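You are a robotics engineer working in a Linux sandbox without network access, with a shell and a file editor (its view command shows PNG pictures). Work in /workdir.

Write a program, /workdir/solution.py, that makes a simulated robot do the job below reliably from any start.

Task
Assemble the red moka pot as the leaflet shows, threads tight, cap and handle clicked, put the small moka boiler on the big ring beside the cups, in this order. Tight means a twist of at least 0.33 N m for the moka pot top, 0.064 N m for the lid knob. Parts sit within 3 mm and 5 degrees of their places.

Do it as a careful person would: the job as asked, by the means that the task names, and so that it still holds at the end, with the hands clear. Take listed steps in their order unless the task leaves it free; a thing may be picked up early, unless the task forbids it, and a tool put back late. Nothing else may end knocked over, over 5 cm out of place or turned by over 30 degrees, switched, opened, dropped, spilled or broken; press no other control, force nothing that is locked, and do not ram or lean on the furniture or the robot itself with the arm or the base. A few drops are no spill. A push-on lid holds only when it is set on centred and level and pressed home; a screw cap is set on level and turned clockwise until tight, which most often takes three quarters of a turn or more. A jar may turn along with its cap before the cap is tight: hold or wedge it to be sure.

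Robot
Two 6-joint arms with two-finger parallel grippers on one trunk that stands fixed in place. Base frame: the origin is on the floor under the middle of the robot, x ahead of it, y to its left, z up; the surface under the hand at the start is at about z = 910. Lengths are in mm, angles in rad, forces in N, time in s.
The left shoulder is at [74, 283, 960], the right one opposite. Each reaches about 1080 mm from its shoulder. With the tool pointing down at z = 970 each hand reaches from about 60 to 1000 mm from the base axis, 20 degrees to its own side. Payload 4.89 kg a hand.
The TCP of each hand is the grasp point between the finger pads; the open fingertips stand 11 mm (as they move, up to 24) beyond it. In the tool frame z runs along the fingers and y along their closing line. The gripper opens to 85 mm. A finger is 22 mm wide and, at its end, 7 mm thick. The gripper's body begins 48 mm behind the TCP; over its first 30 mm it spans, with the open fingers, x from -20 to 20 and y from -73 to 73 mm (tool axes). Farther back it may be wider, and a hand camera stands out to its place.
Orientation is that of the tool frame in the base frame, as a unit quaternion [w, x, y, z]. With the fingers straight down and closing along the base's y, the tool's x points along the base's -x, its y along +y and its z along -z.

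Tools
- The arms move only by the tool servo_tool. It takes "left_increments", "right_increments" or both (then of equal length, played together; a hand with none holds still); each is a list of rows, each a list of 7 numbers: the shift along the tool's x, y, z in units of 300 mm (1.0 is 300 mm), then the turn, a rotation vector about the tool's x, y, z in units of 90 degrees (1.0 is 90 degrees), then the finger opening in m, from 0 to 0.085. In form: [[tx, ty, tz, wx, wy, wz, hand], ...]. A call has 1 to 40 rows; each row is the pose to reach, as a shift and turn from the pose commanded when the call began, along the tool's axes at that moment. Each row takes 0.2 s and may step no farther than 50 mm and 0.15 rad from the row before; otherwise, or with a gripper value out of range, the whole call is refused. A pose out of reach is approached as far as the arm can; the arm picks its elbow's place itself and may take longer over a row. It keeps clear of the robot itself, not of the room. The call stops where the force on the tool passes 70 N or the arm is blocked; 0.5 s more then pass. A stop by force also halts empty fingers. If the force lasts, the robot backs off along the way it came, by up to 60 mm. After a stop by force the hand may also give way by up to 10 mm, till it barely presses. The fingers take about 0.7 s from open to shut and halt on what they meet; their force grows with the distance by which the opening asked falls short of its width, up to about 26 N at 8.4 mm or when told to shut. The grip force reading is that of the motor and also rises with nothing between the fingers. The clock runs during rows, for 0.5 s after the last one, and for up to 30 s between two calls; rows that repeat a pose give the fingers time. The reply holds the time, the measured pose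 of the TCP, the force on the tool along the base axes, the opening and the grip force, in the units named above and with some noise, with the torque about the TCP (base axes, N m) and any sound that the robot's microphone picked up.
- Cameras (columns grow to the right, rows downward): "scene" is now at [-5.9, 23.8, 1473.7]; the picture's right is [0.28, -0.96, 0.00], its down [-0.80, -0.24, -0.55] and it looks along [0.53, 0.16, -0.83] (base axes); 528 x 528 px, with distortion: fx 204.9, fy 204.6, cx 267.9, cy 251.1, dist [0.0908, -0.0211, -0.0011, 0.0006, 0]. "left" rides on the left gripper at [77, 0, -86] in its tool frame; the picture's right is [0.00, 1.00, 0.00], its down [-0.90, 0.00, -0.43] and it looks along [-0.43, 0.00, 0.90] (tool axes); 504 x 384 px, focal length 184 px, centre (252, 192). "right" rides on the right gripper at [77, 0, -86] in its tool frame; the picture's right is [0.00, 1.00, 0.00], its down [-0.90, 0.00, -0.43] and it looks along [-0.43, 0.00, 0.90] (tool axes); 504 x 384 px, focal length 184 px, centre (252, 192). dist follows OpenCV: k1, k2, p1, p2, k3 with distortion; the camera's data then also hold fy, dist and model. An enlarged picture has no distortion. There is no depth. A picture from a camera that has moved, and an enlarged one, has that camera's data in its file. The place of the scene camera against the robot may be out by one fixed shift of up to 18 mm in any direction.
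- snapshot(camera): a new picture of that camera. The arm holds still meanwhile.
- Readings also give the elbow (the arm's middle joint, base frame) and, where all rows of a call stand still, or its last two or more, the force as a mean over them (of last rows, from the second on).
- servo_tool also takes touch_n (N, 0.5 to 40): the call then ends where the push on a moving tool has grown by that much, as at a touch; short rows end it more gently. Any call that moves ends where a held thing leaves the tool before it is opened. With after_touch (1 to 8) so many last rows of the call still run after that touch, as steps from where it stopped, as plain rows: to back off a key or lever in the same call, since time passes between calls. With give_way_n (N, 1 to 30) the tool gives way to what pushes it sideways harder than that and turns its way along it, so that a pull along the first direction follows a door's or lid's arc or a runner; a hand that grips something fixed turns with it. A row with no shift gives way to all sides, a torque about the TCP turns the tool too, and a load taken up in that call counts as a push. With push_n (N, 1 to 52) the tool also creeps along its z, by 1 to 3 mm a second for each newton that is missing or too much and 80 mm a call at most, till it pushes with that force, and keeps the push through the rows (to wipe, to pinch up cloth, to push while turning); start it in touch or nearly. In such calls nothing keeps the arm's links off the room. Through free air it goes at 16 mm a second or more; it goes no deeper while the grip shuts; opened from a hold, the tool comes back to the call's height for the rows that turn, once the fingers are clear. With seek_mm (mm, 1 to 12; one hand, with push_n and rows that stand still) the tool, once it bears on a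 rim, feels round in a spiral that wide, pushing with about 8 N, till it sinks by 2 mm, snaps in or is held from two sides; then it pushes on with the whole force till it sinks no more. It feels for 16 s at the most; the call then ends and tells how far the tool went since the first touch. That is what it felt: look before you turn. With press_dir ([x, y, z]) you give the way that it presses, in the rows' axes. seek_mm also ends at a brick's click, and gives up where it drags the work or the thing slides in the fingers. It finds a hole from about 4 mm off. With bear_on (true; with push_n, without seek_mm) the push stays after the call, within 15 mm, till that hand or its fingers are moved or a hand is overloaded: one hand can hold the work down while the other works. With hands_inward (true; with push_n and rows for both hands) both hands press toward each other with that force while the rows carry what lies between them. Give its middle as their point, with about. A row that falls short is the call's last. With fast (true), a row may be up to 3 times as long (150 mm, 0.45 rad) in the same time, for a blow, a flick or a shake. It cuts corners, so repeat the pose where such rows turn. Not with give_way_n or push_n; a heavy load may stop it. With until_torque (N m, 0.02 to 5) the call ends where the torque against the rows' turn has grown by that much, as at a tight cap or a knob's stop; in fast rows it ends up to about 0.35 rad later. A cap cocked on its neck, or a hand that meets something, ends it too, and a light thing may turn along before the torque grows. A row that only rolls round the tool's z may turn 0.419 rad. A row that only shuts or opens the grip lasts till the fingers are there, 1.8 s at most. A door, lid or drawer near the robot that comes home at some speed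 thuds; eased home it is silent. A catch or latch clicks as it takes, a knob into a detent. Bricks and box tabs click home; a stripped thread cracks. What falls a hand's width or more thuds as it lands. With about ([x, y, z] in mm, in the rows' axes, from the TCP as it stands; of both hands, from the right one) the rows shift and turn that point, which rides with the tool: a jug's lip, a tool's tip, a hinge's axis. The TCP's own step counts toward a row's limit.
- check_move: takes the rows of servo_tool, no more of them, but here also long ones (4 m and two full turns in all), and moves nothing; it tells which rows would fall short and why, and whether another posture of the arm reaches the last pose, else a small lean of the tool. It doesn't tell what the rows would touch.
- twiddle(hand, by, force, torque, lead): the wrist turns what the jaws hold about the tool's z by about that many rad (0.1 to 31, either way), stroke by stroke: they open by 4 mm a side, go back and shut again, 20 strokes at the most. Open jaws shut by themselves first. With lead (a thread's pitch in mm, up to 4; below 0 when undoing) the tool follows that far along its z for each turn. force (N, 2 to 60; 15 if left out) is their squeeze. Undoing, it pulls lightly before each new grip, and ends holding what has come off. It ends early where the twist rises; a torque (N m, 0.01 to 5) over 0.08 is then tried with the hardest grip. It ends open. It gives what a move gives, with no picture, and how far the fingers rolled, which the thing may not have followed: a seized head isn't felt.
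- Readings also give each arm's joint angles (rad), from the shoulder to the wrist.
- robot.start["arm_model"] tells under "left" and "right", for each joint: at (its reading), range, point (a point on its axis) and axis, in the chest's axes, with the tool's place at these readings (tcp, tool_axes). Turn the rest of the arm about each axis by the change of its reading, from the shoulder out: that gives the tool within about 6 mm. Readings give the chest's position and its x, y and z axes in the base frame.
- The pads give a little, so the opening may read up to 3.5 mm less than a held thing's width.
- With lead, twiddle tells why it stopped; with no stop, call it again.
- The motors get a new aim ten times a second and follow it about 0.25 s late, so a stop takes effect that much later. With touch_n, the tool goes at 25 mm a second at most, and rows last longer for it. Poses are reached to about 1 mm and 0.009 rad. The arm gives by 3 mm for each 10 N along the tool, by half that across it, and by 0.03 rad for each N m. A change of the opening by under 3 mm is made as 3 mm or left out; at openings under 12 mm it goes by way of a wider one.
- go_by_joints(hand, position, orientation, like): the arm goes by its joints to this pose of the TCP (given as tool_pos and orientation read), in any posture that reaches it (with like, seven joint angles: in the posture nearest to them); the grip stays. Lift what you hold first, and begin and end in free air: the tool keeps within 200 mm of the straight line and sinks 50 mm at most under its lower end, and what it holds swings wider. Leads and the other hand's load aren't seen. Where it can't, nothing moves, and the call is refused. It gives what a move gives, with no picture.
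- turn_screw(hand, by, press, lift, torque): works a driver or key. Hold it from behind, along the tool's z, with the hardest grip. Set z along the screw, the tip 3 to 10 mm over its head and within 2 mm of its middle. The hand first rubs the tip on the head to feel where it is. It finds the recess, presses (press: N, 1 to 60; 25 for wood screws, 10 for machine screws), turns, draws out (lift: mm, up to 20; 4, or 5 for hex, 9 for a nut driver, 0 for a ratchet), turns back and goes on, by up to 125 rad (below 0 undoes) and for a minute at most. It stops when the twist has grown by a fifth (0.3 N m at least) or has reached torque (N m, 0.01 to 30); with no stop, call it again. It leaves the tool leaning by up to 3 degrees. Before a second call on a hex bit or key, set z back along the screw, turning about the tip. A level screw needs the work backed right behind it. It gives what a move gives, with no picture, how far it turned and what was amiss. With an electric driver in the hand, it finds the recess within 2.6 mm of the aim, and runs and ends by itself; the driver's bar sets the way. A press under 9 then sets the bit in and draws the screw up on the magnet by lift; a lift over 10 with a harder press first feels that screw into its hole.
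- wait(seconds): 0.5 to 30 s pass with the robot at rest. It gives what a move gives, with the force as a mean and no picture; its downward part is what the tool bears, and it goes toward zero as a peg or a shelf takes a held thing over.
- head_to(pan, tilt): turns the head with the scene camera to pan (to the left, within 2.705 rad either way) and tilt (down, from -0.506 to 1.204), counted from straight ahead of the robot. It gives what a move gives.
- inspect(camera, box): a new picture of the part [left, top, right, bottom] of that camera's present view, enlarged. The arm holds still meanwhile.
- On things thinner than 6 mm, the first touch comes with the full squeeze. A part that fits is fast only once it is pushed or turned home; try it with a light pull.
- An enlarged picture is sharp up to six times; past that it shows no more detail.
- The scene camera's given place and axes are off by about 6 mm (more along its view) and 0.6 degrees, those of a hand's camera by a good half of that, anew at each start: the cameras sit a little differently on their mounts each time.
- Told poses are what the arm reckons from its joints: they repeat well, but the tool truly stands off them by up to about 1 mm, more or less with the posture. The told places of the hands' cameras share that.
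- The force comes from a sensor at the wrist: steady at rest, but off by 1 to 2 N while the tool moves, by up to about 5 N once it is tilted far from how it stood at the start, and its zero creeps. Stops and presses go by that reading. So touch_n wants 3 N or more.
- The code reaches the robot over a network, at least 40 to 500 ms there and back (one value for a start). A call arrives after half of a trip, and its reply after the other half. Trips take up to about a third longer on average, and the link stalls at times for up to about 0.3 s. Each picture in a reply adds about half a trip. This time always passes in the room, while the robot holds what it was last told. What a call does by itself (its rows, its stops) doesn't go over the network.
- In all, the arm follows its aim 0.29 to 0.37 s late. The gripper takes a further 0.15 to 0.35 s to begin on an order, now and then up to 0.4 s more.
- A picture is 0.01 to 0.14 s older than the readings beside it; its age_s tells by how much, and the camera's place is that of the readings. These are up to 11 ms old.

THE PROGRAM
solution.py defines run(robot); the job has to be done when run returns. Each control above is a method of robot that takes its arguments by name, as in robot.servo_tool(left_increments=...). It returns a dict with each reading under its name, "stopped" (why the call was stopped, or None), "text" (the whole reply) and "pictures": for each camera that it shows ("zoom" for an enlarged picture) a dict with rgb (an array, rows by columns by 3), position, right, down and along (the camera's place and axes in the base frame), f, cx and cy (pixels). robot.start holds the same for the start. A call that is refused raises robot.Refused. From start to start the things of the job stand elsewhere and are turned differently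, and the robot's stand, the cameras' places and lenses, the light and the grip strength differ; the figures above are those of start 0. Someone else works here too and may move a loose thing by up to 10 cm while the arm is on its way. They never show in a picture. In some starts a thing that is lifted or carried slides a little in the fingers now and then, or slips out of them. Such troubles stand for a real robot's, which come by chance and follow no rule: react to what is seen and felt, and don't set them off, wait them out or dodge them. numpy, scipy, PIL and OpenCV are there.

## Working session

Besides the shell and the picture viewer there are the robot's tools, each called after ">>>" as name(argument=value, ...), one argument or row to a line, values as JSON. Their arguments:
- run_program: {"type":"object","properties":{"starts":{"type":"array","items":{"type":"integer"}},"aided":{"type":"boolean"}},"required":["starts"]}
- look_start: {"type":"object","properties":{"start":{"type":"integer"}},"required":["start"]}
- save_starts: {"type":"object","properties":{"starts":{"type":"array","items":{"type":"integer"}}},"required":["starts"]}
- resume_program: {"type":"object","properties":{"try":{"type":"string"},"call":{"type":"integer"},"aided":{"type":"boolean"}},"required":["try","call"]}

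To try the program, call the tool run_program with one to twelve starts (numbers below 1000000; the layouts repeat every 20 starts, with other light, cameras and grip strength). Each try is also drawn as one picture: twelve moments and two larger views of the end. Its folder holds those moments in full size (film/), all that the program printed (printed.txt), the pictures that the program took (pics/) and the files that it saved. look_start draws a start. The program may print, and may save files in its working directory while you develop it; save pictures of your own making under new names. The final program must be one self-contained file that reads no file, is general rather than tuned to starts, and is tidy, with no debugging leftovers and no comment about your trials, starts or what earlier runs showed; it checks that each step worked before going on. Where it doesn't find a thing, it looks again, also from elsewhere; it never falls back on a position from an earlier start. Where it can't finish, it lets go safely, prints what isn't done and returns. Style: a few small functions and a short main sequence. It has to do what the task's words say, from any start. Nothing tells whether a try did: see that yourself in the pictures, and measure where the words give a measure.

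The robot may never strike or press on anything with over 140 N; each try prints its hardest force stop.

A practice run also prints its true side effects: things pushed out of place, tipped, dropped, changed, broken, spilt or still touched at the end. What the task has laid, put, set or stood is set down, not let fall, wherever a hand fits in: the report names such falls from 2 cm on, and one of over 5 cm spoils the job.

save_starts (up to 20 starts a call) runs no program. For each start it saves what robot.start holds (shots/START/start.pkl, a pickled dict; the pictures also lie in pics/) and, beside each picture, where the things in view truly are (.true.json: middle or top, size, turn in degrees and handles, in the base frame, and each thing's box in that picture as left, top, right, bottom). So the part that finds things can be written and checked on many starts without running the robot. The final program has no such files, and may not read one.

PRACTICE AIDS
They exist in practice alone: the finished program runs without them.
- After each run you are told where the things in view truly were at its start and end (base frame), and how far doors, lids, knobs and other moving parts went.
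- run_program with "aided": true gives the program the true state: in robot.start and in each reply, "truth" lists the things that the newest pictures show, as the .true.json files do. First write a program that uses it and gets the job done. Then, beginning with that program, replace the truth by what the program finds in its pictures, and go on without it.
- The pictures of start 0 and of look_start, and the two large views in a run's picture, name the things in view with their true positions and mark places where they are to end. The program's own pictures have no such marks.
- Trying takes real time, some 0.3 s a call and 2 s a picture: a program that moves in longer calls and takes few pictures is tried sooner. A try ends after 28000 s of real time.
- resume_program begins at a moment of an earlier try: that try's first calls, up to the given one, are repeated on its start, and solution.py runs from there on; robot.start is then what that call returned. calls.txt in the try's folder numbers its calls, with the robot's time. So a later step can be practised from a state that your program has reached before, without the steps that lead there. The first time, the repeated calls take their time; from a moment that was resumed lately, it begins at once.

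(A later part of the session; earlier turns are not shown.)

```bash
cd /workdir && ls && wc -l fin/*.py && cat mk2.sh && cat fin/a_geometry.py fin/b_shapes.py
```

```text
cal.pkl
cal1.py
cal2.py
cal3.py
col1.py
det1.py
det2.py
dev_collect.py
dev_common.py
dev_log.py
dev_x1.py
devlib.py
ds.py
fin
fin_031
fit1.py
fit2.py
fl1.py
mk.sh
mk2.sh
mont.py
off.py
ortho.py
pics
prof.py
prof2.py
runs
rz.py
shots
solution.py
src
start0
t_close.py
t_col.py
t_cup.py
t_det.py
t_map.py
t_ring.py
t_s.py
trace.txt
truths.py
   85 fin/a_geometry.py
  107 fin/b_shapes.py
  265 fin/c_vision.py
  119 fin/d_parts.py
   76 fin/e_scene.py
  266 fin/f_arm.py
   58 fin/g_search.py
  364 fin/h_job.py
 1340 total
#!/bin/bash
cat fin/[a-y]_*.py "$@" > solution.py; python3 -c "exec(open('solution.py').read())"
"""Assembles the red moka pot and stands it on the big hob ring beside the cups.

Things are found by fitting their edges to pictures from the hand cameras. Lengths are in mm,
angles in rad, forces in N and torques in N m.
"""
import itertools
import math
from dataclasses import dataclass

import cv2
import numpy as np
from scipy.optimize import least_squares
from scipy.spatial import ConvexHull
from scipy.spatial.transform import Rotation

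COUNTER = 910.0
BOARD = COUNTER + 8
X, Y, Z = np.eye(3)
DOWN = np.diag([-1.0, 1.0, -1.0])


class Trouble(Exception):
    """A step did not go as it should."""


# ---------------------------------------------------------------- geometry

def length(v):
    return float(np.linalg.norm(v))


def unit(v):
    return np.asarray(v, float) / max(length(v), 1e-12)


def turn(vector):
    return Rotation.from_rotvec(vector).as_matrix()


def turn_vector(R):
    return Rotation.from_matrix(R).as_rotvec()


def swing(a, b):
    """The shortest turn that takes direction a to direction b."""
    normal = np.cross(a, b)
    return turn(unit(normal) * math.atan2(length(normal), np.dot(a, b)))


def pointing(direction=-Z, yaw=0.0):
    """Tool orientation with the fingers along direction; at yaw 0 the camera is on the robot's side."""
    return swing(-Z, direction) @ turn(Z * yaw) @ DOWN


def circle(count):
    """Unit vectors evenly round the z axis."""
    angles = (np.arange(count) + 0.5) * math.tau / count
    return np.c_[np.cos(angles), np.sin(angles), np.zeros(count)]


class Pose:
    """A place and an orientation; calling it maps points out of its frame."""

    def __init__(self, p=(0, 0, 0), R=np.eye(3)):
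        self.p, self.R = np.array(p, float), R
        self.axis = R[:, 2]
        self.tilt = math.acos(min(1, max(-1, R[2, 2])))

    def __call__(self, points):
        return self.p + np.asarray(points, float) @ self.R.T

    def __matmul__(self, other):
        return Pose(self(other.p), self.R @ other.R)

    def __add__(self, shift):
        return Pose(self.p + shift, self.R)

    def inverse(self):
        return Pose(-self.R.T @ self.p, self.R.T)

    def upright(self):
        return Pose(self.p, swing(self.axis, Z) @ self.R)

    def back(self, distance):
        return self + self.axis * -distance


# ---------------------------------------------------------------- shapes

def segment(a, b, weight, step):
    """Points, tangents and weights along a straight edge."""
    size = length(b - a)
    count = max(1, round(size / step))
    points = a + (np.arange(count)[:, None] + 0.5) / count * (b - a)
    return points, np.tile((b - a) / size, (count, 1)), np.full(count, weight * size / count)


class Turned:
    """Solid of revolution; its section lists (radius, height, how well an edge shows there)."""

    def __init__(self, *section):
        self.section = np.array(section, float)
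        self.corners = np.concatenate([r * circle(16) + z * Z for r, z, _ in section])
        radius, height = self.section[:, :2].max(0)
        mask = np.zeros((int(height * 4) + 4, int(radius * 4) + 4), np.uint8)
        cv2.fillPoly(mask, [np.round((self.section[:, :2] * 4 + [0, 1]) * 16).astype(np.int32)], 1, shift=4)
        self.mask = cv2.erode(mask, np.ones((3, 3), np.uint8)).astype(bool)

    def inside(self, Q):
        rows, columns = self.mask.shape
        return self.mask[np.clip((Q[..., 2] * 4 + 1.5).astype(int), 0, rows - 1),
                         np.minimum((np.hypot(Q[..., 0], Q[..., 1]) * 4 + 0.5).astype(int), columns - 1)]

    def edges(self, eye, step):
        for r, z, weight in self.section[self.section[:, 2] > 0]:
            ring = circle(max(12, round(math.tau * r / step)))
            yield r * ring + z * Z, np.cross(Z, ring), np.full(len(ring), weight * math.tau * r / len(ring))
        for (r0, z0, _), (r1, z1, _) in zip(self.section, self.section[1:]):
            if z1 > z0 + 3:
                cosine = (r0 + (r1 - r0) / (z1 - z0) * (eye[2] - z0)) / max(length(eye[:2]), 1e-6)
                for side in (1, -1) if abs(cosine) < 0.95 else ():
                    angle = math.atan2(eye[1], eye[0]) + side * math.acos(cosine)
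                    out = np.array([math.cos(angle), math.sin(angle), 0])
                    yield segment(r0 * out + z0 * Z, r1 * out + z1 * Z, 1, step)


class Block:
    """Convex prism: a profile in (x, z) drawn out to +-half along y; crease weighs its inner edges."""

    def __init__(self, profile, half, crease=0.5, bevel=0.0, weight=1.0):
        outer = np.array(profile, float)
        inner = outer - bevel * np.sign(outer - outer.mean(0))
        hull = ConvexHull([(x, side * y, z) for points, y in ((outer, half - bevel), (inner, half))
                           for x, z in points for side in (-1, 1)])
        self.corners, self.planes = hull.points, hull.equations
        self.faces = np.unique(self.planes.round(4), axis=0)
        self.weights = (0, weight, weight * crease)
        self.lines = [(i, j, *hull.points[np.delete(hull.simplices[i], k)])
                      for i, others in enumerate(hull.neighbors) for k, j in enumerate(others)
                      if i < j and self.planes[i, :3] @ self.planes[j, :3] < 0.999]

    def inside(self, Q):
        return (Q @ self.faces[:, :3].T + self.faces[:, 3]).max(-1) < -0.15

    def edges(self, eye, step):
        front = (self.planes[:, :3] @ eye + self.planes[:, 3] > 0).astype(int)
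        for i, j, a, b in self.lines:
            if self.weights[front[i] + front[j]]:
                yield segment(a, b, self.weights[front[i] + front[j]], step)


def box(x0, x1, z0, z1, half, **look):
    return Block([(x0, z0), (x1, z0), (x1, z1), (x0, z1)], half, **look)


class Wire:
    """Straight edges that hide nothing."""

    def __init__(self, *corners):
        self.corners = np.array(corners, float)

    def inside(self, Q):
        return np.zeros(Q.shape[:-1], bool)

    def edges(self, eye, step):
        return (segment(a, b, 1, step) for a, b in zip(self.corners, self.corners[1:]))


class Shape:
    """Solids, each with its pose in one frame; hiders cover edges but show none of their own."""

    def __init__(self, *solids, hiders=()):
        self.solids = [s if isinstance(s, tuple) else (s, Pose()) for s in solids]
        self.hiders = self.solids + list(hiders)
        self.corners = np.concatenate([at(solid.corners) for solid, at in self.solids])
        low, high = self.corners.min(0), self.corners.max(0)
        self.size, self.height = (high - low).max(), high[2]
        self.middle = np.r_[self.solids[0][1](self.solids[0][0].corners).mean(0)[:2], (low[2] + high[2]) / 2]
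        self.extent = max(length(at(solid.corners).max(0) - low) for solid, at in self.hiders)

    def placed(self, pose):
        return [(solid, pose @ at) for solid, at in self.solids]

    def outline(self, eye, count):
        """Points, tangents and weights of the edges that an eye sees."""
        P, T, W = map(np.concatenate, zip(*(
            (at(points), tangents @ at.R.T, weights) for solid, at in self.solids
            for points, tangents, weights in solid.edges(at.inverse()(eye), 3 * self.size / count))))
        rays = (eye - P) / np.linalg.norm(eye - P, axis=1, keepdims=True)
        Q = P[:, None] + rays[:, None] * np.arange(1, min(self.extent, 110), 1.2)[:, None]
        seen = ~np.any([solid.inside(at.inverse()(Q)).any(1) for solid, at in self.hiders], 0)
        return P[seen], T[seen], W[seen]
```

```bash
cd /workdir && cat fin/c_vision.py
```

```text
# ---------------------------------------------------------------- pictures

def finger_reach(opening):
    """How far the fingertips stand beyond the TCP."""
    return math.sqrt(57.1 ** 2 - ((opening - 13) / 2) ** 2) - 33.4


def smooth(image, sigma):
    return cv2.GaussianBlur(image, (0, 0), sigma)


def pick_pixels(image, uv):
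    return cv2.remap(image, uv.astype(np.float32), None, cv2.INTER_LINEAR)


def edge_image(rgb):
    """Thin edges, each pixel holding their strength and doubled direction as a 2-vector."""
    image = smooth(np.log(rgb.astype(np.float32) + 30), 0.9)
    tensor = (((cv2.Sobel(image, -1, 1, 0) + 1j * cv2.Sobel(image, -1, 0, 1)) / 8) ** 2).mean(-1)
    slope, angle = np.sqrt(abs(tensor)), np.angle(tensor) / 2
    v, u = np.indices(slope.shape, np.float32)
    du, dv = np.cos(angle), np.sin(angle)
    before, after = (cv2.remap(slope, u + k * du, v + k * dv, cv2.INTER_LINEAR) for k in (-1, 1))
    noise = np.percentile(slope, 30)
    weight = np.clip((slope - 2.5 * noise) / (slope + 2 * noise + 0.008), 0, 1) / np.maximum(abs(du), abs(dv))
    on = (weight > 0) & (slope >= before) & (slope > after)
    peak = 0.5 * (before - after) / np.minimum(before - 2 * slope + after, -1e-9)
    u, v, value = (u + peak * du)[on], (v + peak * dv)[on], (weight * np.exp(2j * angle))[on]
    edges = np.zeros(slope.shape, np.complex64)
    for x, y in itertools.product((np.floor(u), np.floor(u) + 1), (np.floor(v), np.floor(v) + 1)):
        at = np.clip(y, 0, len(edges) - 1).astype(int), np.clip(x, 0, edges.shape[1] - 1).astype(int)
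        np.add.at(edges, at, value * (1 - abs(u - x)) * (1 - abs(v - y)))
    edges[:2] = edges[-2:] = edges[:, :2] = edges[:, -2:] = 0
    return np.dstack([edges.real, edges.imag])


class View:
    """A picture with its camera. mount corrects the told camera pose; white is the counter's log colour."""

    def __init__(self, picture, mount, white=0.0, hand=None):
        axes = np.c_[picture["right"], picture["down"], picture["along"]]
        self.eye, self.axes = picture["position"] + axes @ mount[:3], axes @ turn(mount[3:6])
        self.f, self.centre = picture["f"], np.array([picture["cx"], picture["cy"]]) - 0.5
        self.rgb, self.white, self.hand, self.maps = picture["rgb"], white, hand, {}

    def project(self, P):
        d = (P - self.eye) @ self.axes
        return d[..., :2] / np.maximum(d[..., 2:], 1) * self.f + self.centre

    def on_plane(self, uv, z):
        d = np.concatenate([(uv - self.centre) / self.f, np.ones_like(uv[..., :1])], -1) @ self.axes.T
        return self.eye + d * (z - self.eye[2]) / d[..., 2:]

    def sees(self, P, margin=2):
        uv = self.project(P)
        return ((uv >= margin) & (uv <= np.array(self.rgb.shape[1::-1]) - 1 - margin)).all(-1)

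    def scale(self, P):
        """Pixels to the mm at P."""
        return self.f / max((P - self.eye) @ self.axes[:, 2], 1)

    def colours(self, P):
        """Brightness, redness and yellowness at a grid of points, against the counter's."""
        if "colours" not in self.maps:
            r, g, b = (np.log(smooth(self.rgb, 1.5) + 5.0) - self.white).transpose(2, 0, 1)
            self.maps["colours"] = np.dstack([(r + g + b) / 3, r - g, g - b]).astype(np.float32)
        return pick_pixels(self.maps["colours"], self.project(P))

    def edges(self, blur):
        """The edge image, spread by about blur pixels, and the spread taken."""
        if "edges" not in self.maps:
            self.maps["edges"] = edge_image(self.rgb)
        blur = round(1.4 ** round(math.log(max(blur, 0.75), 1.4)), 2)
        if blur not in self.maps:
            edges = smooth(self.maps["edges"], blur) * np.float32(math.hypot(blur, 0.4) * 2.5)
            self.maps[blur] = edges / np.maximum(1, np.linalg.norm(edges, axis=-1, keepdims=True))
        return self.maps[blur], blur

    def behind_fingers(self, P):
        hidden = np.zeros(len(P), bool)
        if self.hand:
            tool, opening = self.hand
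            eye, rays = tool.inverse()(self.eye), (P - self.eye) @ tool.R
            for side in (-1, 1):
                corners = np.array([[-12, side * (opening / 2 - 0.3), -70],
                                    [12, side * (opening / 2 + 16), finger_reach(opening) + 1]])
                t = np.sort((corners[:, None] - eye) / rays, 0)
                hidden |= t[0].max(1) < np.minimum(t[1].min(1), 1)
        return hidden


class Outline:
    """The edges that views should show of a shape, for rating poses near one pose.

    The columns of basis are the shifts and turns that a row of amounts is counted in.
    """

    def __init__(self, shape, views, pose, basis=np.eye(6)[:, :3], count=48):
        self.pivot, self.basis = pose(shape.middle + Z * shape.height / 5), basis
        self.seen, self.total = [], 1e-6
        for view in views:
            P, T, W = shape.outline(pose.inverse()(view.eye), count)
            P, T = pose(P), T @ pose.R.T
            shown = view.sees(P) & ~view.behind_fingers(P)
            if shown.sum() >= 3:
                self.add(view, P[shown], T[shown], W[shown])

    def add(self, view, P, T, W):
        uv = view.project(P)
        tangents = view.project(P + T) - uv
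        sizes = np.linalg.norm(tangents, axis=1) + 1e-9
        normals = tangents[:, ::-1] * [1, -1] / sizes[:, None]
        W = W * np.minimum(1, sizes / view.scale(self.pivot))
        wanted = np.c_[normals[:, 0] ** 2 - normals[:, 1] ** 2, 2 * normals.prod(1)] * W[:, None]
        nudged = P + 1e-3 * (self.basis.T[:, None, :3] + np.cross(self.basis.T[:, None, 3:], P - self.pivot))
        slopes = ((view.project(nudged) - uv) * normals).sum(-1).T * 1e3
        self.seen.append((view, P - self.pivot, normals, wanted, slopes))
        self.total += W.sum()

    def moves(self, amounts):
        steps = amounts @ self.basis.T
        return self.pivot + steps[:, :3], turn(steps[:, 3:])

    def matches(self, amounts, blur, offsets=(0,)):
        """For each view: how well its edges match at the outline's points and beside them."""
        pivots, turns = self.moves(amounts)
        for view, P, normals, wanted, slopes in self.seen:
            edges, pixels = view.edges(blur * view.scale(self.pivot))
            uv = view.project(P @ turns.transpose(0, 2, 1) + pivots[:, None])
            yield [(pick_pixels(edges, uv + k * pixels * normals) * wanted).sum(-1) / self.total
                   for k in offsets], slopes / pixels

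    def score(self, amounts, blur):
        return sum((here.sum(1) for (here,), _ in self.matches(amounts, blur)), np.zeros(len(amounts)))

    def climb(self, amounts, blur, prior):
        """One Gauss-Newton step toward a better score, drawn weakly toward prior."""
        stiffness = np.tile(0.02 * np.eye(len(prior)), (len(amounts), 1, 1))
        pull = 0.004 * (prior - amounts)
        for sides, slopes in self.matches(amounts, blur, (-1, 0, 1)):
            before, here, after = np.maximum(sides, 0)
            stiffness += ((before + here + after)[..., None] * slopes).transpose(0, 2, 1) @ slopes
            pull += 2 * (after - before) @ slopes
        return amounts + np.linalg.solve(stiffness, pull[..., None])[..., 0]


def fit(shape, views, pose, spread, axes=None, blur=1.5, fine=0.15, starts=32):
    """The pose near the given one at which the shape's edges best match the views, and its score (0 to 1).

    spread: how far off the pose may be, as three shifts and three turns along axes (its own if left out).
    """
    spread = np.array(spread, float)
    free = spread > 0
    basis = (np.kron(np.eye(2), pose.R if axes is None else axes) * spread)[:, free]
    nearby = np.minimum(1, np.array([1, 1, 1.5, 0.04, 0.04, 0.04])[free] / spread[free])
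    random, prior = np.random.default_rng(0), np.zeros(free.sum())
    for count, scatter, coarse, steps in ((30 * starts, 1, 0.6, 12), (starts, nearby, 0.25, 10), (1, 0, 0, 4)):
        outline = Outline(shape, views, pose, basis)

        def best(amounts, blur, count):
            merit = outline.score(amounts, blur) - 0.002 * ((amounts - prior) ** 2).sum(1)
            return amounts[np.argsort(-merit)[:count]]

        amounts = best(random.normal(size=(count, len(prior))) * scatter, blur, starts)
        amounts[-1] = 0
        for width in np.geomspace(max(fine, blur * coarse), fine, steps):
            amounts = outline.climb(amounts, width, prior)
        amounts = best(amounts, fine, 1)
        (pivot,), (R,) = outline.moves(amounts)
        pose, prior = Pose(pivot, R) @ (pose + -outline.pivot), prior - amounts[0]
    return pose, float(outline.score(amounts, fine)[0])


def nearest_views(views, points, count=5):
    views = [view for view in views if view.sees(points).mean() > 0.8]
    return sorted(views, key=lambda view: length(view.eye - points.mean(0)) / view.f)[:count]


def coloured(views, points, low, high):
    """Which of the points have a colour within these bounds in at least half of the views."""
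    colours = np.array([view.colours(points[None])[0] for view in views])
    return ((colours > low) & (colours < high)).all(-1).mean(0) >= 0.5


def search(shape, views, area, rests, levels, colour=None, tile=64):
    """Likely poses, best first, of a shape that lies in one of the equally tilted rests on one of the levels."""
    cell = np.mgrid[:tile:4, :tile:4].reshape(2, -1).T + 2 - tile / 2
    shifts = np.concatenate([np.c_[cell, np.full(len(cell), z - levels[0])] for z in levels])
    probe, found, poses = colour[0] if colour else shape.middle, [], []
    height = levels[0] + ((probe - shape.corners) @ rests[0][2]).max()
    for x, y in itertools.product(*(np.arange(low + tile / 2, high + tile / 2, tile) for low, high in area)):
        centre = np.array([x, y, height])
        near = nearest_views(views, centre + (shape.corners - probe) @ rests[0].T, 4)
        tried = shifts[coloured(near, centre + shifts, *colour[1:])] if colour and near else shifts
        for R in rests if len(near) >= 2 and len(tried) else ():
            pose = Pose(centre - R @ probe, R)
            scores = Outline(shape, near, pose, count=24).score(tried, 2.2)
            found.append((scores.max(), pose + tried[scores.argmax()]))
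    for _, pose in sorted(found, key=lambda entry: -entry[0]):
        if sum(length(pose(shape.middle) - other(shape.middle)) < 15 for other in poses) < min(len(rests), 3):
            poses.append(pose)
            yield pose


# ---------------------------------------------------------------- camera calibration

def plane_grid(origin, size, z, step=1):
    return np.dstack([*(np.indices(size) * step + np.reshape(origin, (2, 1, 1))), np.full(size, z)])


def counter_colour(pictures):
    """Log colour of the stone: the brighter, least red part of what the pictures show."""
    pixels = np.log(np.concatenate([smooth(p["rgb"], 2)[::6, ::6].reshape(-1, 3) for p in pictures]) + 5.0)
    pixels = pixels[pixels.mean(1) > np.percentile(pixels.mean(1), 40)]
    redness = pixels[:, 0] - pixels[:, 1]
    return np.median(pixels[redness <= np.median(redness)], 0)


def speckles(view, grid):
    """The counter's pattern as seen from above, and where it is bare stone."""
    rgb = cv2.remap(view.rgb, view.project(grid).astype(np.float32), None, cv2.INTER_CUBIC).astype(np.float32)
    grey, soft, seen = np.log(rgb.mean(-1) + 20), smooth(rgb, 3) + 10, view.sees(grid)
    tint = np.log(soft[..., 0] / soft[..., 2])
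    stone = cv2.erode((abs(tint - np.percentile(tint[seen], 35)) < 0.15).astype(np.uint8), np.ones((19, 19)))
    inside = cv2.erode(seen.astype(np.uint8), np.ones((47, 47)), borderValue=0)
    return smooth(grey, 0.9) - smooth(grey, 6), stone & inside


def match_speckles(first, second, mask):
    """Pairs of grid places at which two such patterns show the same speckle."""
    corners, pairs = cv2.goodFeaturesToTrack(first, 150, 0.01, 14, mask=mask, blockSize=11), []
    for u, v in [] if corners is None else corners[:, 0].astype(int):
        match = cv2.matchTemplate(second[v - 22:v + 23, u - 22:u + 23], first[v - 9:v + 10, u - 9:u + 10],
                                  cv2.TM_CCOEFF_NORMED)
        j, i = np.unravel_index(match.argmax(), match.shape)
        if match[j, i] > 0.88 and 0 < min(i, j) and max(i, j) < 26:
            dj, di = (0.5 * (a - c) / (a - 2 * b + c) for a, b, c in (match[j - 1:j + 2, i], match[j, i - 1:i + 2]))
            pairs.append([v, u, v + j - 13 + dj, u + i - 13 + di])
    return np.reshape(pairs, (-1, 2, 2))


def calibrate(pictures):
    """The error of a hand camera's mount that makes its pictures of the counter agree."""
    x, sigma = np.zeros(7), np.array([3, 3, 3, 0.006, 0.006, 0.006, 1])
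    eyes = np.array([picture["position"][:2] for picture in pictures])
    origin, size = eyes.min(0) - 250, tuple((np.ptp(eyes, axis=0) + 500).astype(int))

    def misfit(x, scale):
        views, z = [View(picture, x) for picture in pictures], COUNTER + x[6]
        gaps = np.concatenate([(views[i].on_plane(a, z) - views[j].on_plane(b, z))[:, :2].ravel()
                               for i, j, a, b in pairs]) / scale
        return np.r_[np.sign(gaps) * np.sqrt(np.log1p(gaps ** 2)), x / sigma]

    for scales in ((3, 1), (1, 0.4)):
        views, z, pairs = [View(picture, x) for picture in pictures], COUNTER + x[6], []
        flat = [speckles(view, plane_grid(origin, size, z)) for view in views]
        for i, j in itertools.combinations(range(len(views)), 2):
            places = match_speckles(flat[i][0], flat[j][0], flat[i][1] & flat[j][1]) + origin
            places = np.dstack([places, np.full((len(places), 2), z)])
            pairs.append((i, j, views[i].project(places[:, 0]), views[j].project(places[:, 1])))
        for scale in scales:
            x = least_squares(misfit, x, x_scale=sigma, args=(scale,)).x
    return x[:6]
```

```bash
cd /workdir && cat fin/d_parts.py fin/e_scene.py
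```

```text
# ---------------------------------------------------------------- the parts

def around(height, aside=0.0, angles=np.arange(24) * math.tau / 24):
    """Holds from above on a round part: poses of the point between the fingertips."""
    return [Pose(R=turn(Z * angle)) @ Pose([0, aside, height], DOWN) for angle in angles]


def across(height, play=(0, -0.25, 0.25, -0.5, 0.5)):
    """Holds from above that leave the pot's handle and spout free."""
    return around(height, angles=[side + angle for side in (0, math.pi) for angle in play])


@dataclass(eq=False)
class Thing:
    name: str
    shape: Shape
    colour: tuple = None    # a point on it, and the least and most of View.colours there
    holds: list = None
    width: float = 0        # between the fingers
    seat: Pose = Pose()     # in the finished pot, from the boiler's foot
    host: "Thing" = None    # the part that takes it
    entered: float = 0      # its foot sinks below this height only if it goes in
    lean: float = 0.35      # most lean of the hand with which it can still be put in
    squeeze: float = 10
    loose: float = 0        # how much higher it sits before it is screwed or pressed home
    rests: tuple = (0, math.pi / 2, math.pi)    # tilts at which it can lie, the usual one first
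    keyed: bool = False     # whether its turn about its own axis shows


STEEL = (-2, -0.08, -0.2), (0.6, 0.1, 0.1)
TOP_BODY = Turned((29, 0, 0), (31.5, 0, 0.5), (31.5, 22, 0), (30.5, 23, 1), (33.5, 81, 1), (31.6, 81, 1),
                  (28.5, 23, 0), (10, 23, 0), (5.9, 63.5, 1), (5.1, 65.3, 2), (0, 65.3, 0), (0, 19, 0), (29, 19, 0))
TOP_POST = box(31, 46.4, 53.5, 59.3, 6.4), box(38, 43, 59.3, 72.5, 2.5, weight=2)

BOILER = Thing(
    "boiler",
    Shape(Turned((0, 0, 0), (34.7, 1.5, 0.5), (35, 26, 0), (33.8, 36, 0), (31.1, 46, 0.7), (28, 46, 0),
                 (28, 56, 0), (27, 58, 1), (25.4, 57.8, 1), (25, 44, 0), (32, 26, 0), (32, 3, 0), (0, 3, 0))),
    ((0, 0, 45), (-2, -0.08, -0.15), (-0.1, 0.1, 0.12)), around(48), 56)
FUNNEL = Thing(
    "funnel",
    Shape(Turned((0, 0, 0), (4, 0, 1), (4, 20, 0), (24.7, 30, 1), (24.7, 50.5, 0), (27, 50.5, 0), (27.2, 51.7, 1),
                 (22.7, 51.7, 1), (22.4, 34, 0), (19.5, 30.5, 0.3), (2.9, 22, 2), (0, 20, 0))),
    ((0, 0, 42), *STEEL), around(48.5), 54, Pose(Z * 8), BOILER, 22, lean=0.65,
    rests=(0, 0.97, 1.47, math.pi))
SIEVE = Thing(
    "sieve",
    Shape(Turned((0, 0, 0), (21.1, 0, 0.5), (21.2, 17.2, 1), (19.3, 16.8, 1), (19.3, 2, 0.5), (0, 2, 0))),
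    ((0, 0, 10), *STEEL), around(12), 43, Pose(Z * 40), FUNNEL, 55)
PAD = Thing(
    "coffee pad",
    Shape(Turned((0, 0, 0), (16.2, 0, 0), (18.4, 2, 1), (18.4, 11, 1), (16.2, 13, 0.5), (0, 13, 0))),
    ((0, 0, 9), (-1.1, 0.2, 0.05), (-0.1, 0.4, 0.25)), around(8), 37, Pose(Z * 43), SIEVE, 56,
    squeeze=2, rests=(0, math.pi / 2))
GASKET = Thing(
    "gasket",
    Shape(Turned((18.8, 0, 0.5), (21.5, 0, 0), (21.5, 2, 0), (27, 2, 0.7), (27.2, 5.8, 1), (18.9, 5.8, 1),
                 (17.8, 2.2, 0.7))),
    ((22.5, 0, 5), (0, -0.08, -0.15), (0.8, 0.08, 0.04)), around(2.5, aside=20.6), 12.5, Pose(Z * 57.5),
    FUNNEL, 62, lean=0.2, rests=(0, math.pi))
FILTER = Thing(
    "filter disc",
    Shape(Turned((0, 0, 0), (17.5, 0, 0.5), (17.5, 3, 0), (26.5, 3, 0.3), (26.5, 4.6, 1), (0, 4.6, 0))),
    ((0, 0, 4), *STEEL), around(1.6), 53, Pose(Z * 60.5), GASKET, 66, lean=0.2, rests=(0, math.pi))
TOP = Thing(
    "top", Shape(TOP_BODY, *TOP_POST),
    ((0, 0, 55), (-3, 0.2, -0.2), (0.5, 2, 0.3)), across(59), 66.8, Pose(Z * 47), BOILER, 56.5, squeeze=16,
    loose=5, keyed=True)
CAP = Thing(
    "cap",
    Shape(Turned((6.5, 0, 1), (9.8, 0.2, 1), (9.8, 14, 1), (7.8, 16, 1), (0, 16, 0), (0, 11, 0), (6.5, 11, 0))),
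    ((0, 0, 9), (-1.5, -0.1, 0.25), (0.8, 0.25, 1.2)), around(9), 20, Pose(Z * 102), TOP, 109, lean=0.2,
    loose=2)
HANDLE = Thing(
    "handle",
    Shape(box(-5.9, 9.1, 0, 15.5, 8, crease=0.3, weight=2),
          box(-3.1, 3.1, 15.5, 15.6, 3.1, crease=0), box(-3.1, 3.1, -0.1, 0, 3.1, crease=0),
          Block([(10, 15), (10, 4), (14, 1.7), (25, 1.7), (25, 13.5)], 7.8, 0, 1.2),
          Block([(15, 13.9), (15, -42), (26.6, -43.5), (27.2, -41), (28.8, 9), (26, 13.3)], 7.8, 0, 1.2)),
    ((21, 0, -10), (-1.42, -0.08, -0.3), (-0.2, 0.08, 0.02)),
    [Pose([21.3, 5.5 * side, -30], np.c_[-Z, -side * X, side * Y]) for side in (1, -1)],
    13.5, Pose([40.5, 0, 106.3]), TOP, 113, lean=0.2, loose=1.7, rests=(-math.pi / 2, math.pi / 2), keyed=True)
LID = Thing(
    "lid",
    Shape(Turned((0, 0, 0), (29.5, 0, 0.5), (29.5, 6.5, 0), (34, 6.5, 0.7), (34, 9, 1), (20, 13, 0),
                 (2.5, 14.5, 0), (2.5, 24, 2), (0, 24, 0))),
    ((10, 0, 13), *STEEL), around(3), 68, Pose(Z * 121.5), TOP, 125.5, lean=0.55, rests=(0, 2.7))
KNOB = Thing(
    "knob",
    Shape(Turned((0, 0, 0), (8.8, 0.3, 1), (9, 11, 0), (12, 13, 1), (12, 19.2, 1), (10, 21.1, 1), (0, 21, 0))),
    ((0, 0, 14), (-3, -0.08, -0.3), (-0.1, 0.08, 0.02)), around(12), 24, Pose(Z * 136), LID, 142.5, lean=0.55,
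    loose=3, rests=(0, 1.38, math.pi))
PARTS = BOILER, FUNNEL, SIEVE, PAD, GASKET, FILTER, TOP, CAP, HANDLE, LID, KNOB

SOCKET_HOLDS = [Pose([6.5, 0, 3], turn(Z * angle) @ DOWN) for angle in (math.pi, 0)]
SOCKET_WIDTH = 16

CUPS = [Thing("cup", Shape(Turned((0, 0, 0), (17, 0, 0), (27, 12, 0), (30, 28, 0), (30.5, 55, 0.5), (29, 56.5, 1),
                                  (26.8, 55.3, 1), (26, 28, 0), (20, 10, 0), (0, 6, 0))), rests=(0,)) for _ in range(2)]
RING = Shape(Turned((110.3, 0, 1), (114.2, 0, 1)))
LEAFLET = Thing("leaflet", Shape(*[(box(19 * k - 5, 160, 0, 33.2 * (k + 1), 210), Pose(-210 * Y)) for k in range(8)]))
LEAFLET_CORNER = Shape(Wire((0, -100, 0), (0, 0, 0), (58, 0, 100)), Wire((0, 0, 0), (193, 0, 0), (193, -50, 0)))


def assembly(parts):
    """The pot as it is with these parts put together."""
    shape = Shape(*(solid for part in parts for solid in part.shape.placed(part.seat)))
    if TOP in parts:
        return Thing("pot", shape, ((0, 0, 90), *TOP.colour[1:]), across(100, (0,)), TOP.width, squeeze=TOP.squeeze,
                     rests=(0,), keyed=True)
    return Thing("pot", shape, None, BOILER.holds, BOILER.width, rests=(0,))


def among(part, parts):
    """The part's shape, with the other parts at their seats hiding its edges."""
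    return Shape(*part.shape.solids, hiders=[solid for other in parts if other is not part
                                             for solid in other.shape.placed(part.seat.inverse() @ other.seat)])


# ---------------------------------------------------------------- the counter

class Scene:
    """Top view of the counter: its boards, the things found on it and clutter that was not recognised."""
    ORIGIN, STEP, SIZE = np.array([150, -900]), 3, (300, 560)
    CLUTTER_TOP = COUNTER + 60

    def __init__(self):
        self.floor = np.full(self.SIZE, COUNTER, np.float32)
        self.clutter = np.zeros(self.SIZE, np.float32)
        self.things = {}

    def map_surfaces(self, views):
        """Boards show by their colour; the counter is bare where the views agree on its pattern."""
        size, bare = (2 * self.SIZE[0], 2 * self.SIZE[1]), 0
        for level in (COUNTER, BOARD):
            grid, total, squares, count = plane_grid(self.ORIGIN, size, level, self.STEP / 2), 0, 0, 0
            for view in views:
                grey, seen = view.colours(grid)[..., 0], view.sees(grid, 10)
                pattern = grey - smooth(grey, 3)
                pattern *= seen / np.sqrt(smooth(pattern ** 2, 3) + 1e-6)
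                total, squares, count = total + pattern, squares + pattern ** 2, count + seen
            bare = np.maximum(bare, smooth(total ** 2 - squares, 3) / (smooth(squares * (count - 1), 3) + 0.1))
        self.clutter = np.clip((0.65 - bare[::2, ::2]) / 0.4, 0, 1).astype(np.float32)
        grid, wood = plane_grid(self.ORIGIN, self.SIZE, BOARD, self.STEP), 0
        for view in views:
            colours = view.colours(grid)
            wooden = ((colours > (-0.8, 0.06, 0.04)) & (colours < (0.6, 0.21, 0.25))).all(-1)
            wood = wood + view.sees(grid) * (wooden - 0.5)
        mask = cv2.morphologyEx((wood > 0).astype(np.uint8), cv2.MORPH_OPEN, np.ones((7, 7)))
        for contour in cv2.findContours(mask, cv2.RETR_EXTERNAL, cv2.CHAIN_APPROX_SIMPLE)[0]:
            if cv2.contourArea(contour) * self.STEP ** 2 > 120 ** 2:
                cv2.fillConvexPoly(self.floor, cv2.convexHull(contour), BOARD)

    def cells(self, points):
        return np.clip(np.round((points[..., :2] - self.ORIGIN) / self.STEP), 0, np.array(self.SIZE) - 1).astype(int)

    def lookup(self, image, points):
        cells = self.cells(points)
        return image[cells[..., 0], cells[..., 1]]

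    def heights(self, without=(), margin=3):
        """Height of everything known, each thing widened by margin."""
        image = self.floor.copy()
        for thing, pose in self.things.items():
            for solid, at in thing.shape.placed(pose) if thing not in without else ():
                corners, layer = at(solid.corners), np.zeros_like(image)
                hull = cv2.convexHull(self.cells(corners)[:, ::-1].astype(np.int32))
                image = np.maximum(image, cv2.fillConvexPoly(layer, hull, float(corners[:, 2].max())))
        width = 2 * round(margin / self.STEP) + 1
        return cv2.dilate(image, cv2.getStructuringElement(cv2.MORPH_ELLIPSE, (width, width)))

    def vacant(self, thing, pose):
        """Whether the thing could lie there, on the counter and not inside another."""
        middle = pose(thing.shape.middle)
        return COUNTER - 6 < pose(thing.shape.corners)[:, 2].min() < BOARD + 13 and all(
            length((at(other.shape.middle) - middle)[:2]) > min(thing.shape.size, other.shape.size, 70) * 0.6
            for other, at in self.things.items() if other is not thing)

    def overlap(self, heights, points):
        return float((self.lookup(heights, points) - points[:, 2]).max())

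    def crowding(self, points):
        """How far, from 0 to 1, the points reach into clutter."""
        return float((self.lookup(self.clutter, points) * (self.CLUTTER_TOP - points[:, 2]) / 60).max(initial=0))

    def free_spot(self, near):
        """The place next to near that has the most level, bare room round it."""
        heights = self.heights()
        taken = (self.clutter > 0.5) | (heights > self.floor + 9) | (cv2.erode(heights, np.ones((3, 3))) < heights - 4)
        room = cv2.distanceTransform((~taken).astype(np.uint8), cv2.DIST_L2, 5) * self.STEP
        grid = plane_grid(self.ORIGIN, self.SIZE, 0, self.STEP) + self.floor[..., None] * Z
        merit = np.minimum(room, 70) - 0.12 * np.linalg.norm(grid - near, axis=-1)
        return grid[np.unravel_index(merit.argmax(), self.SIZE)]
```

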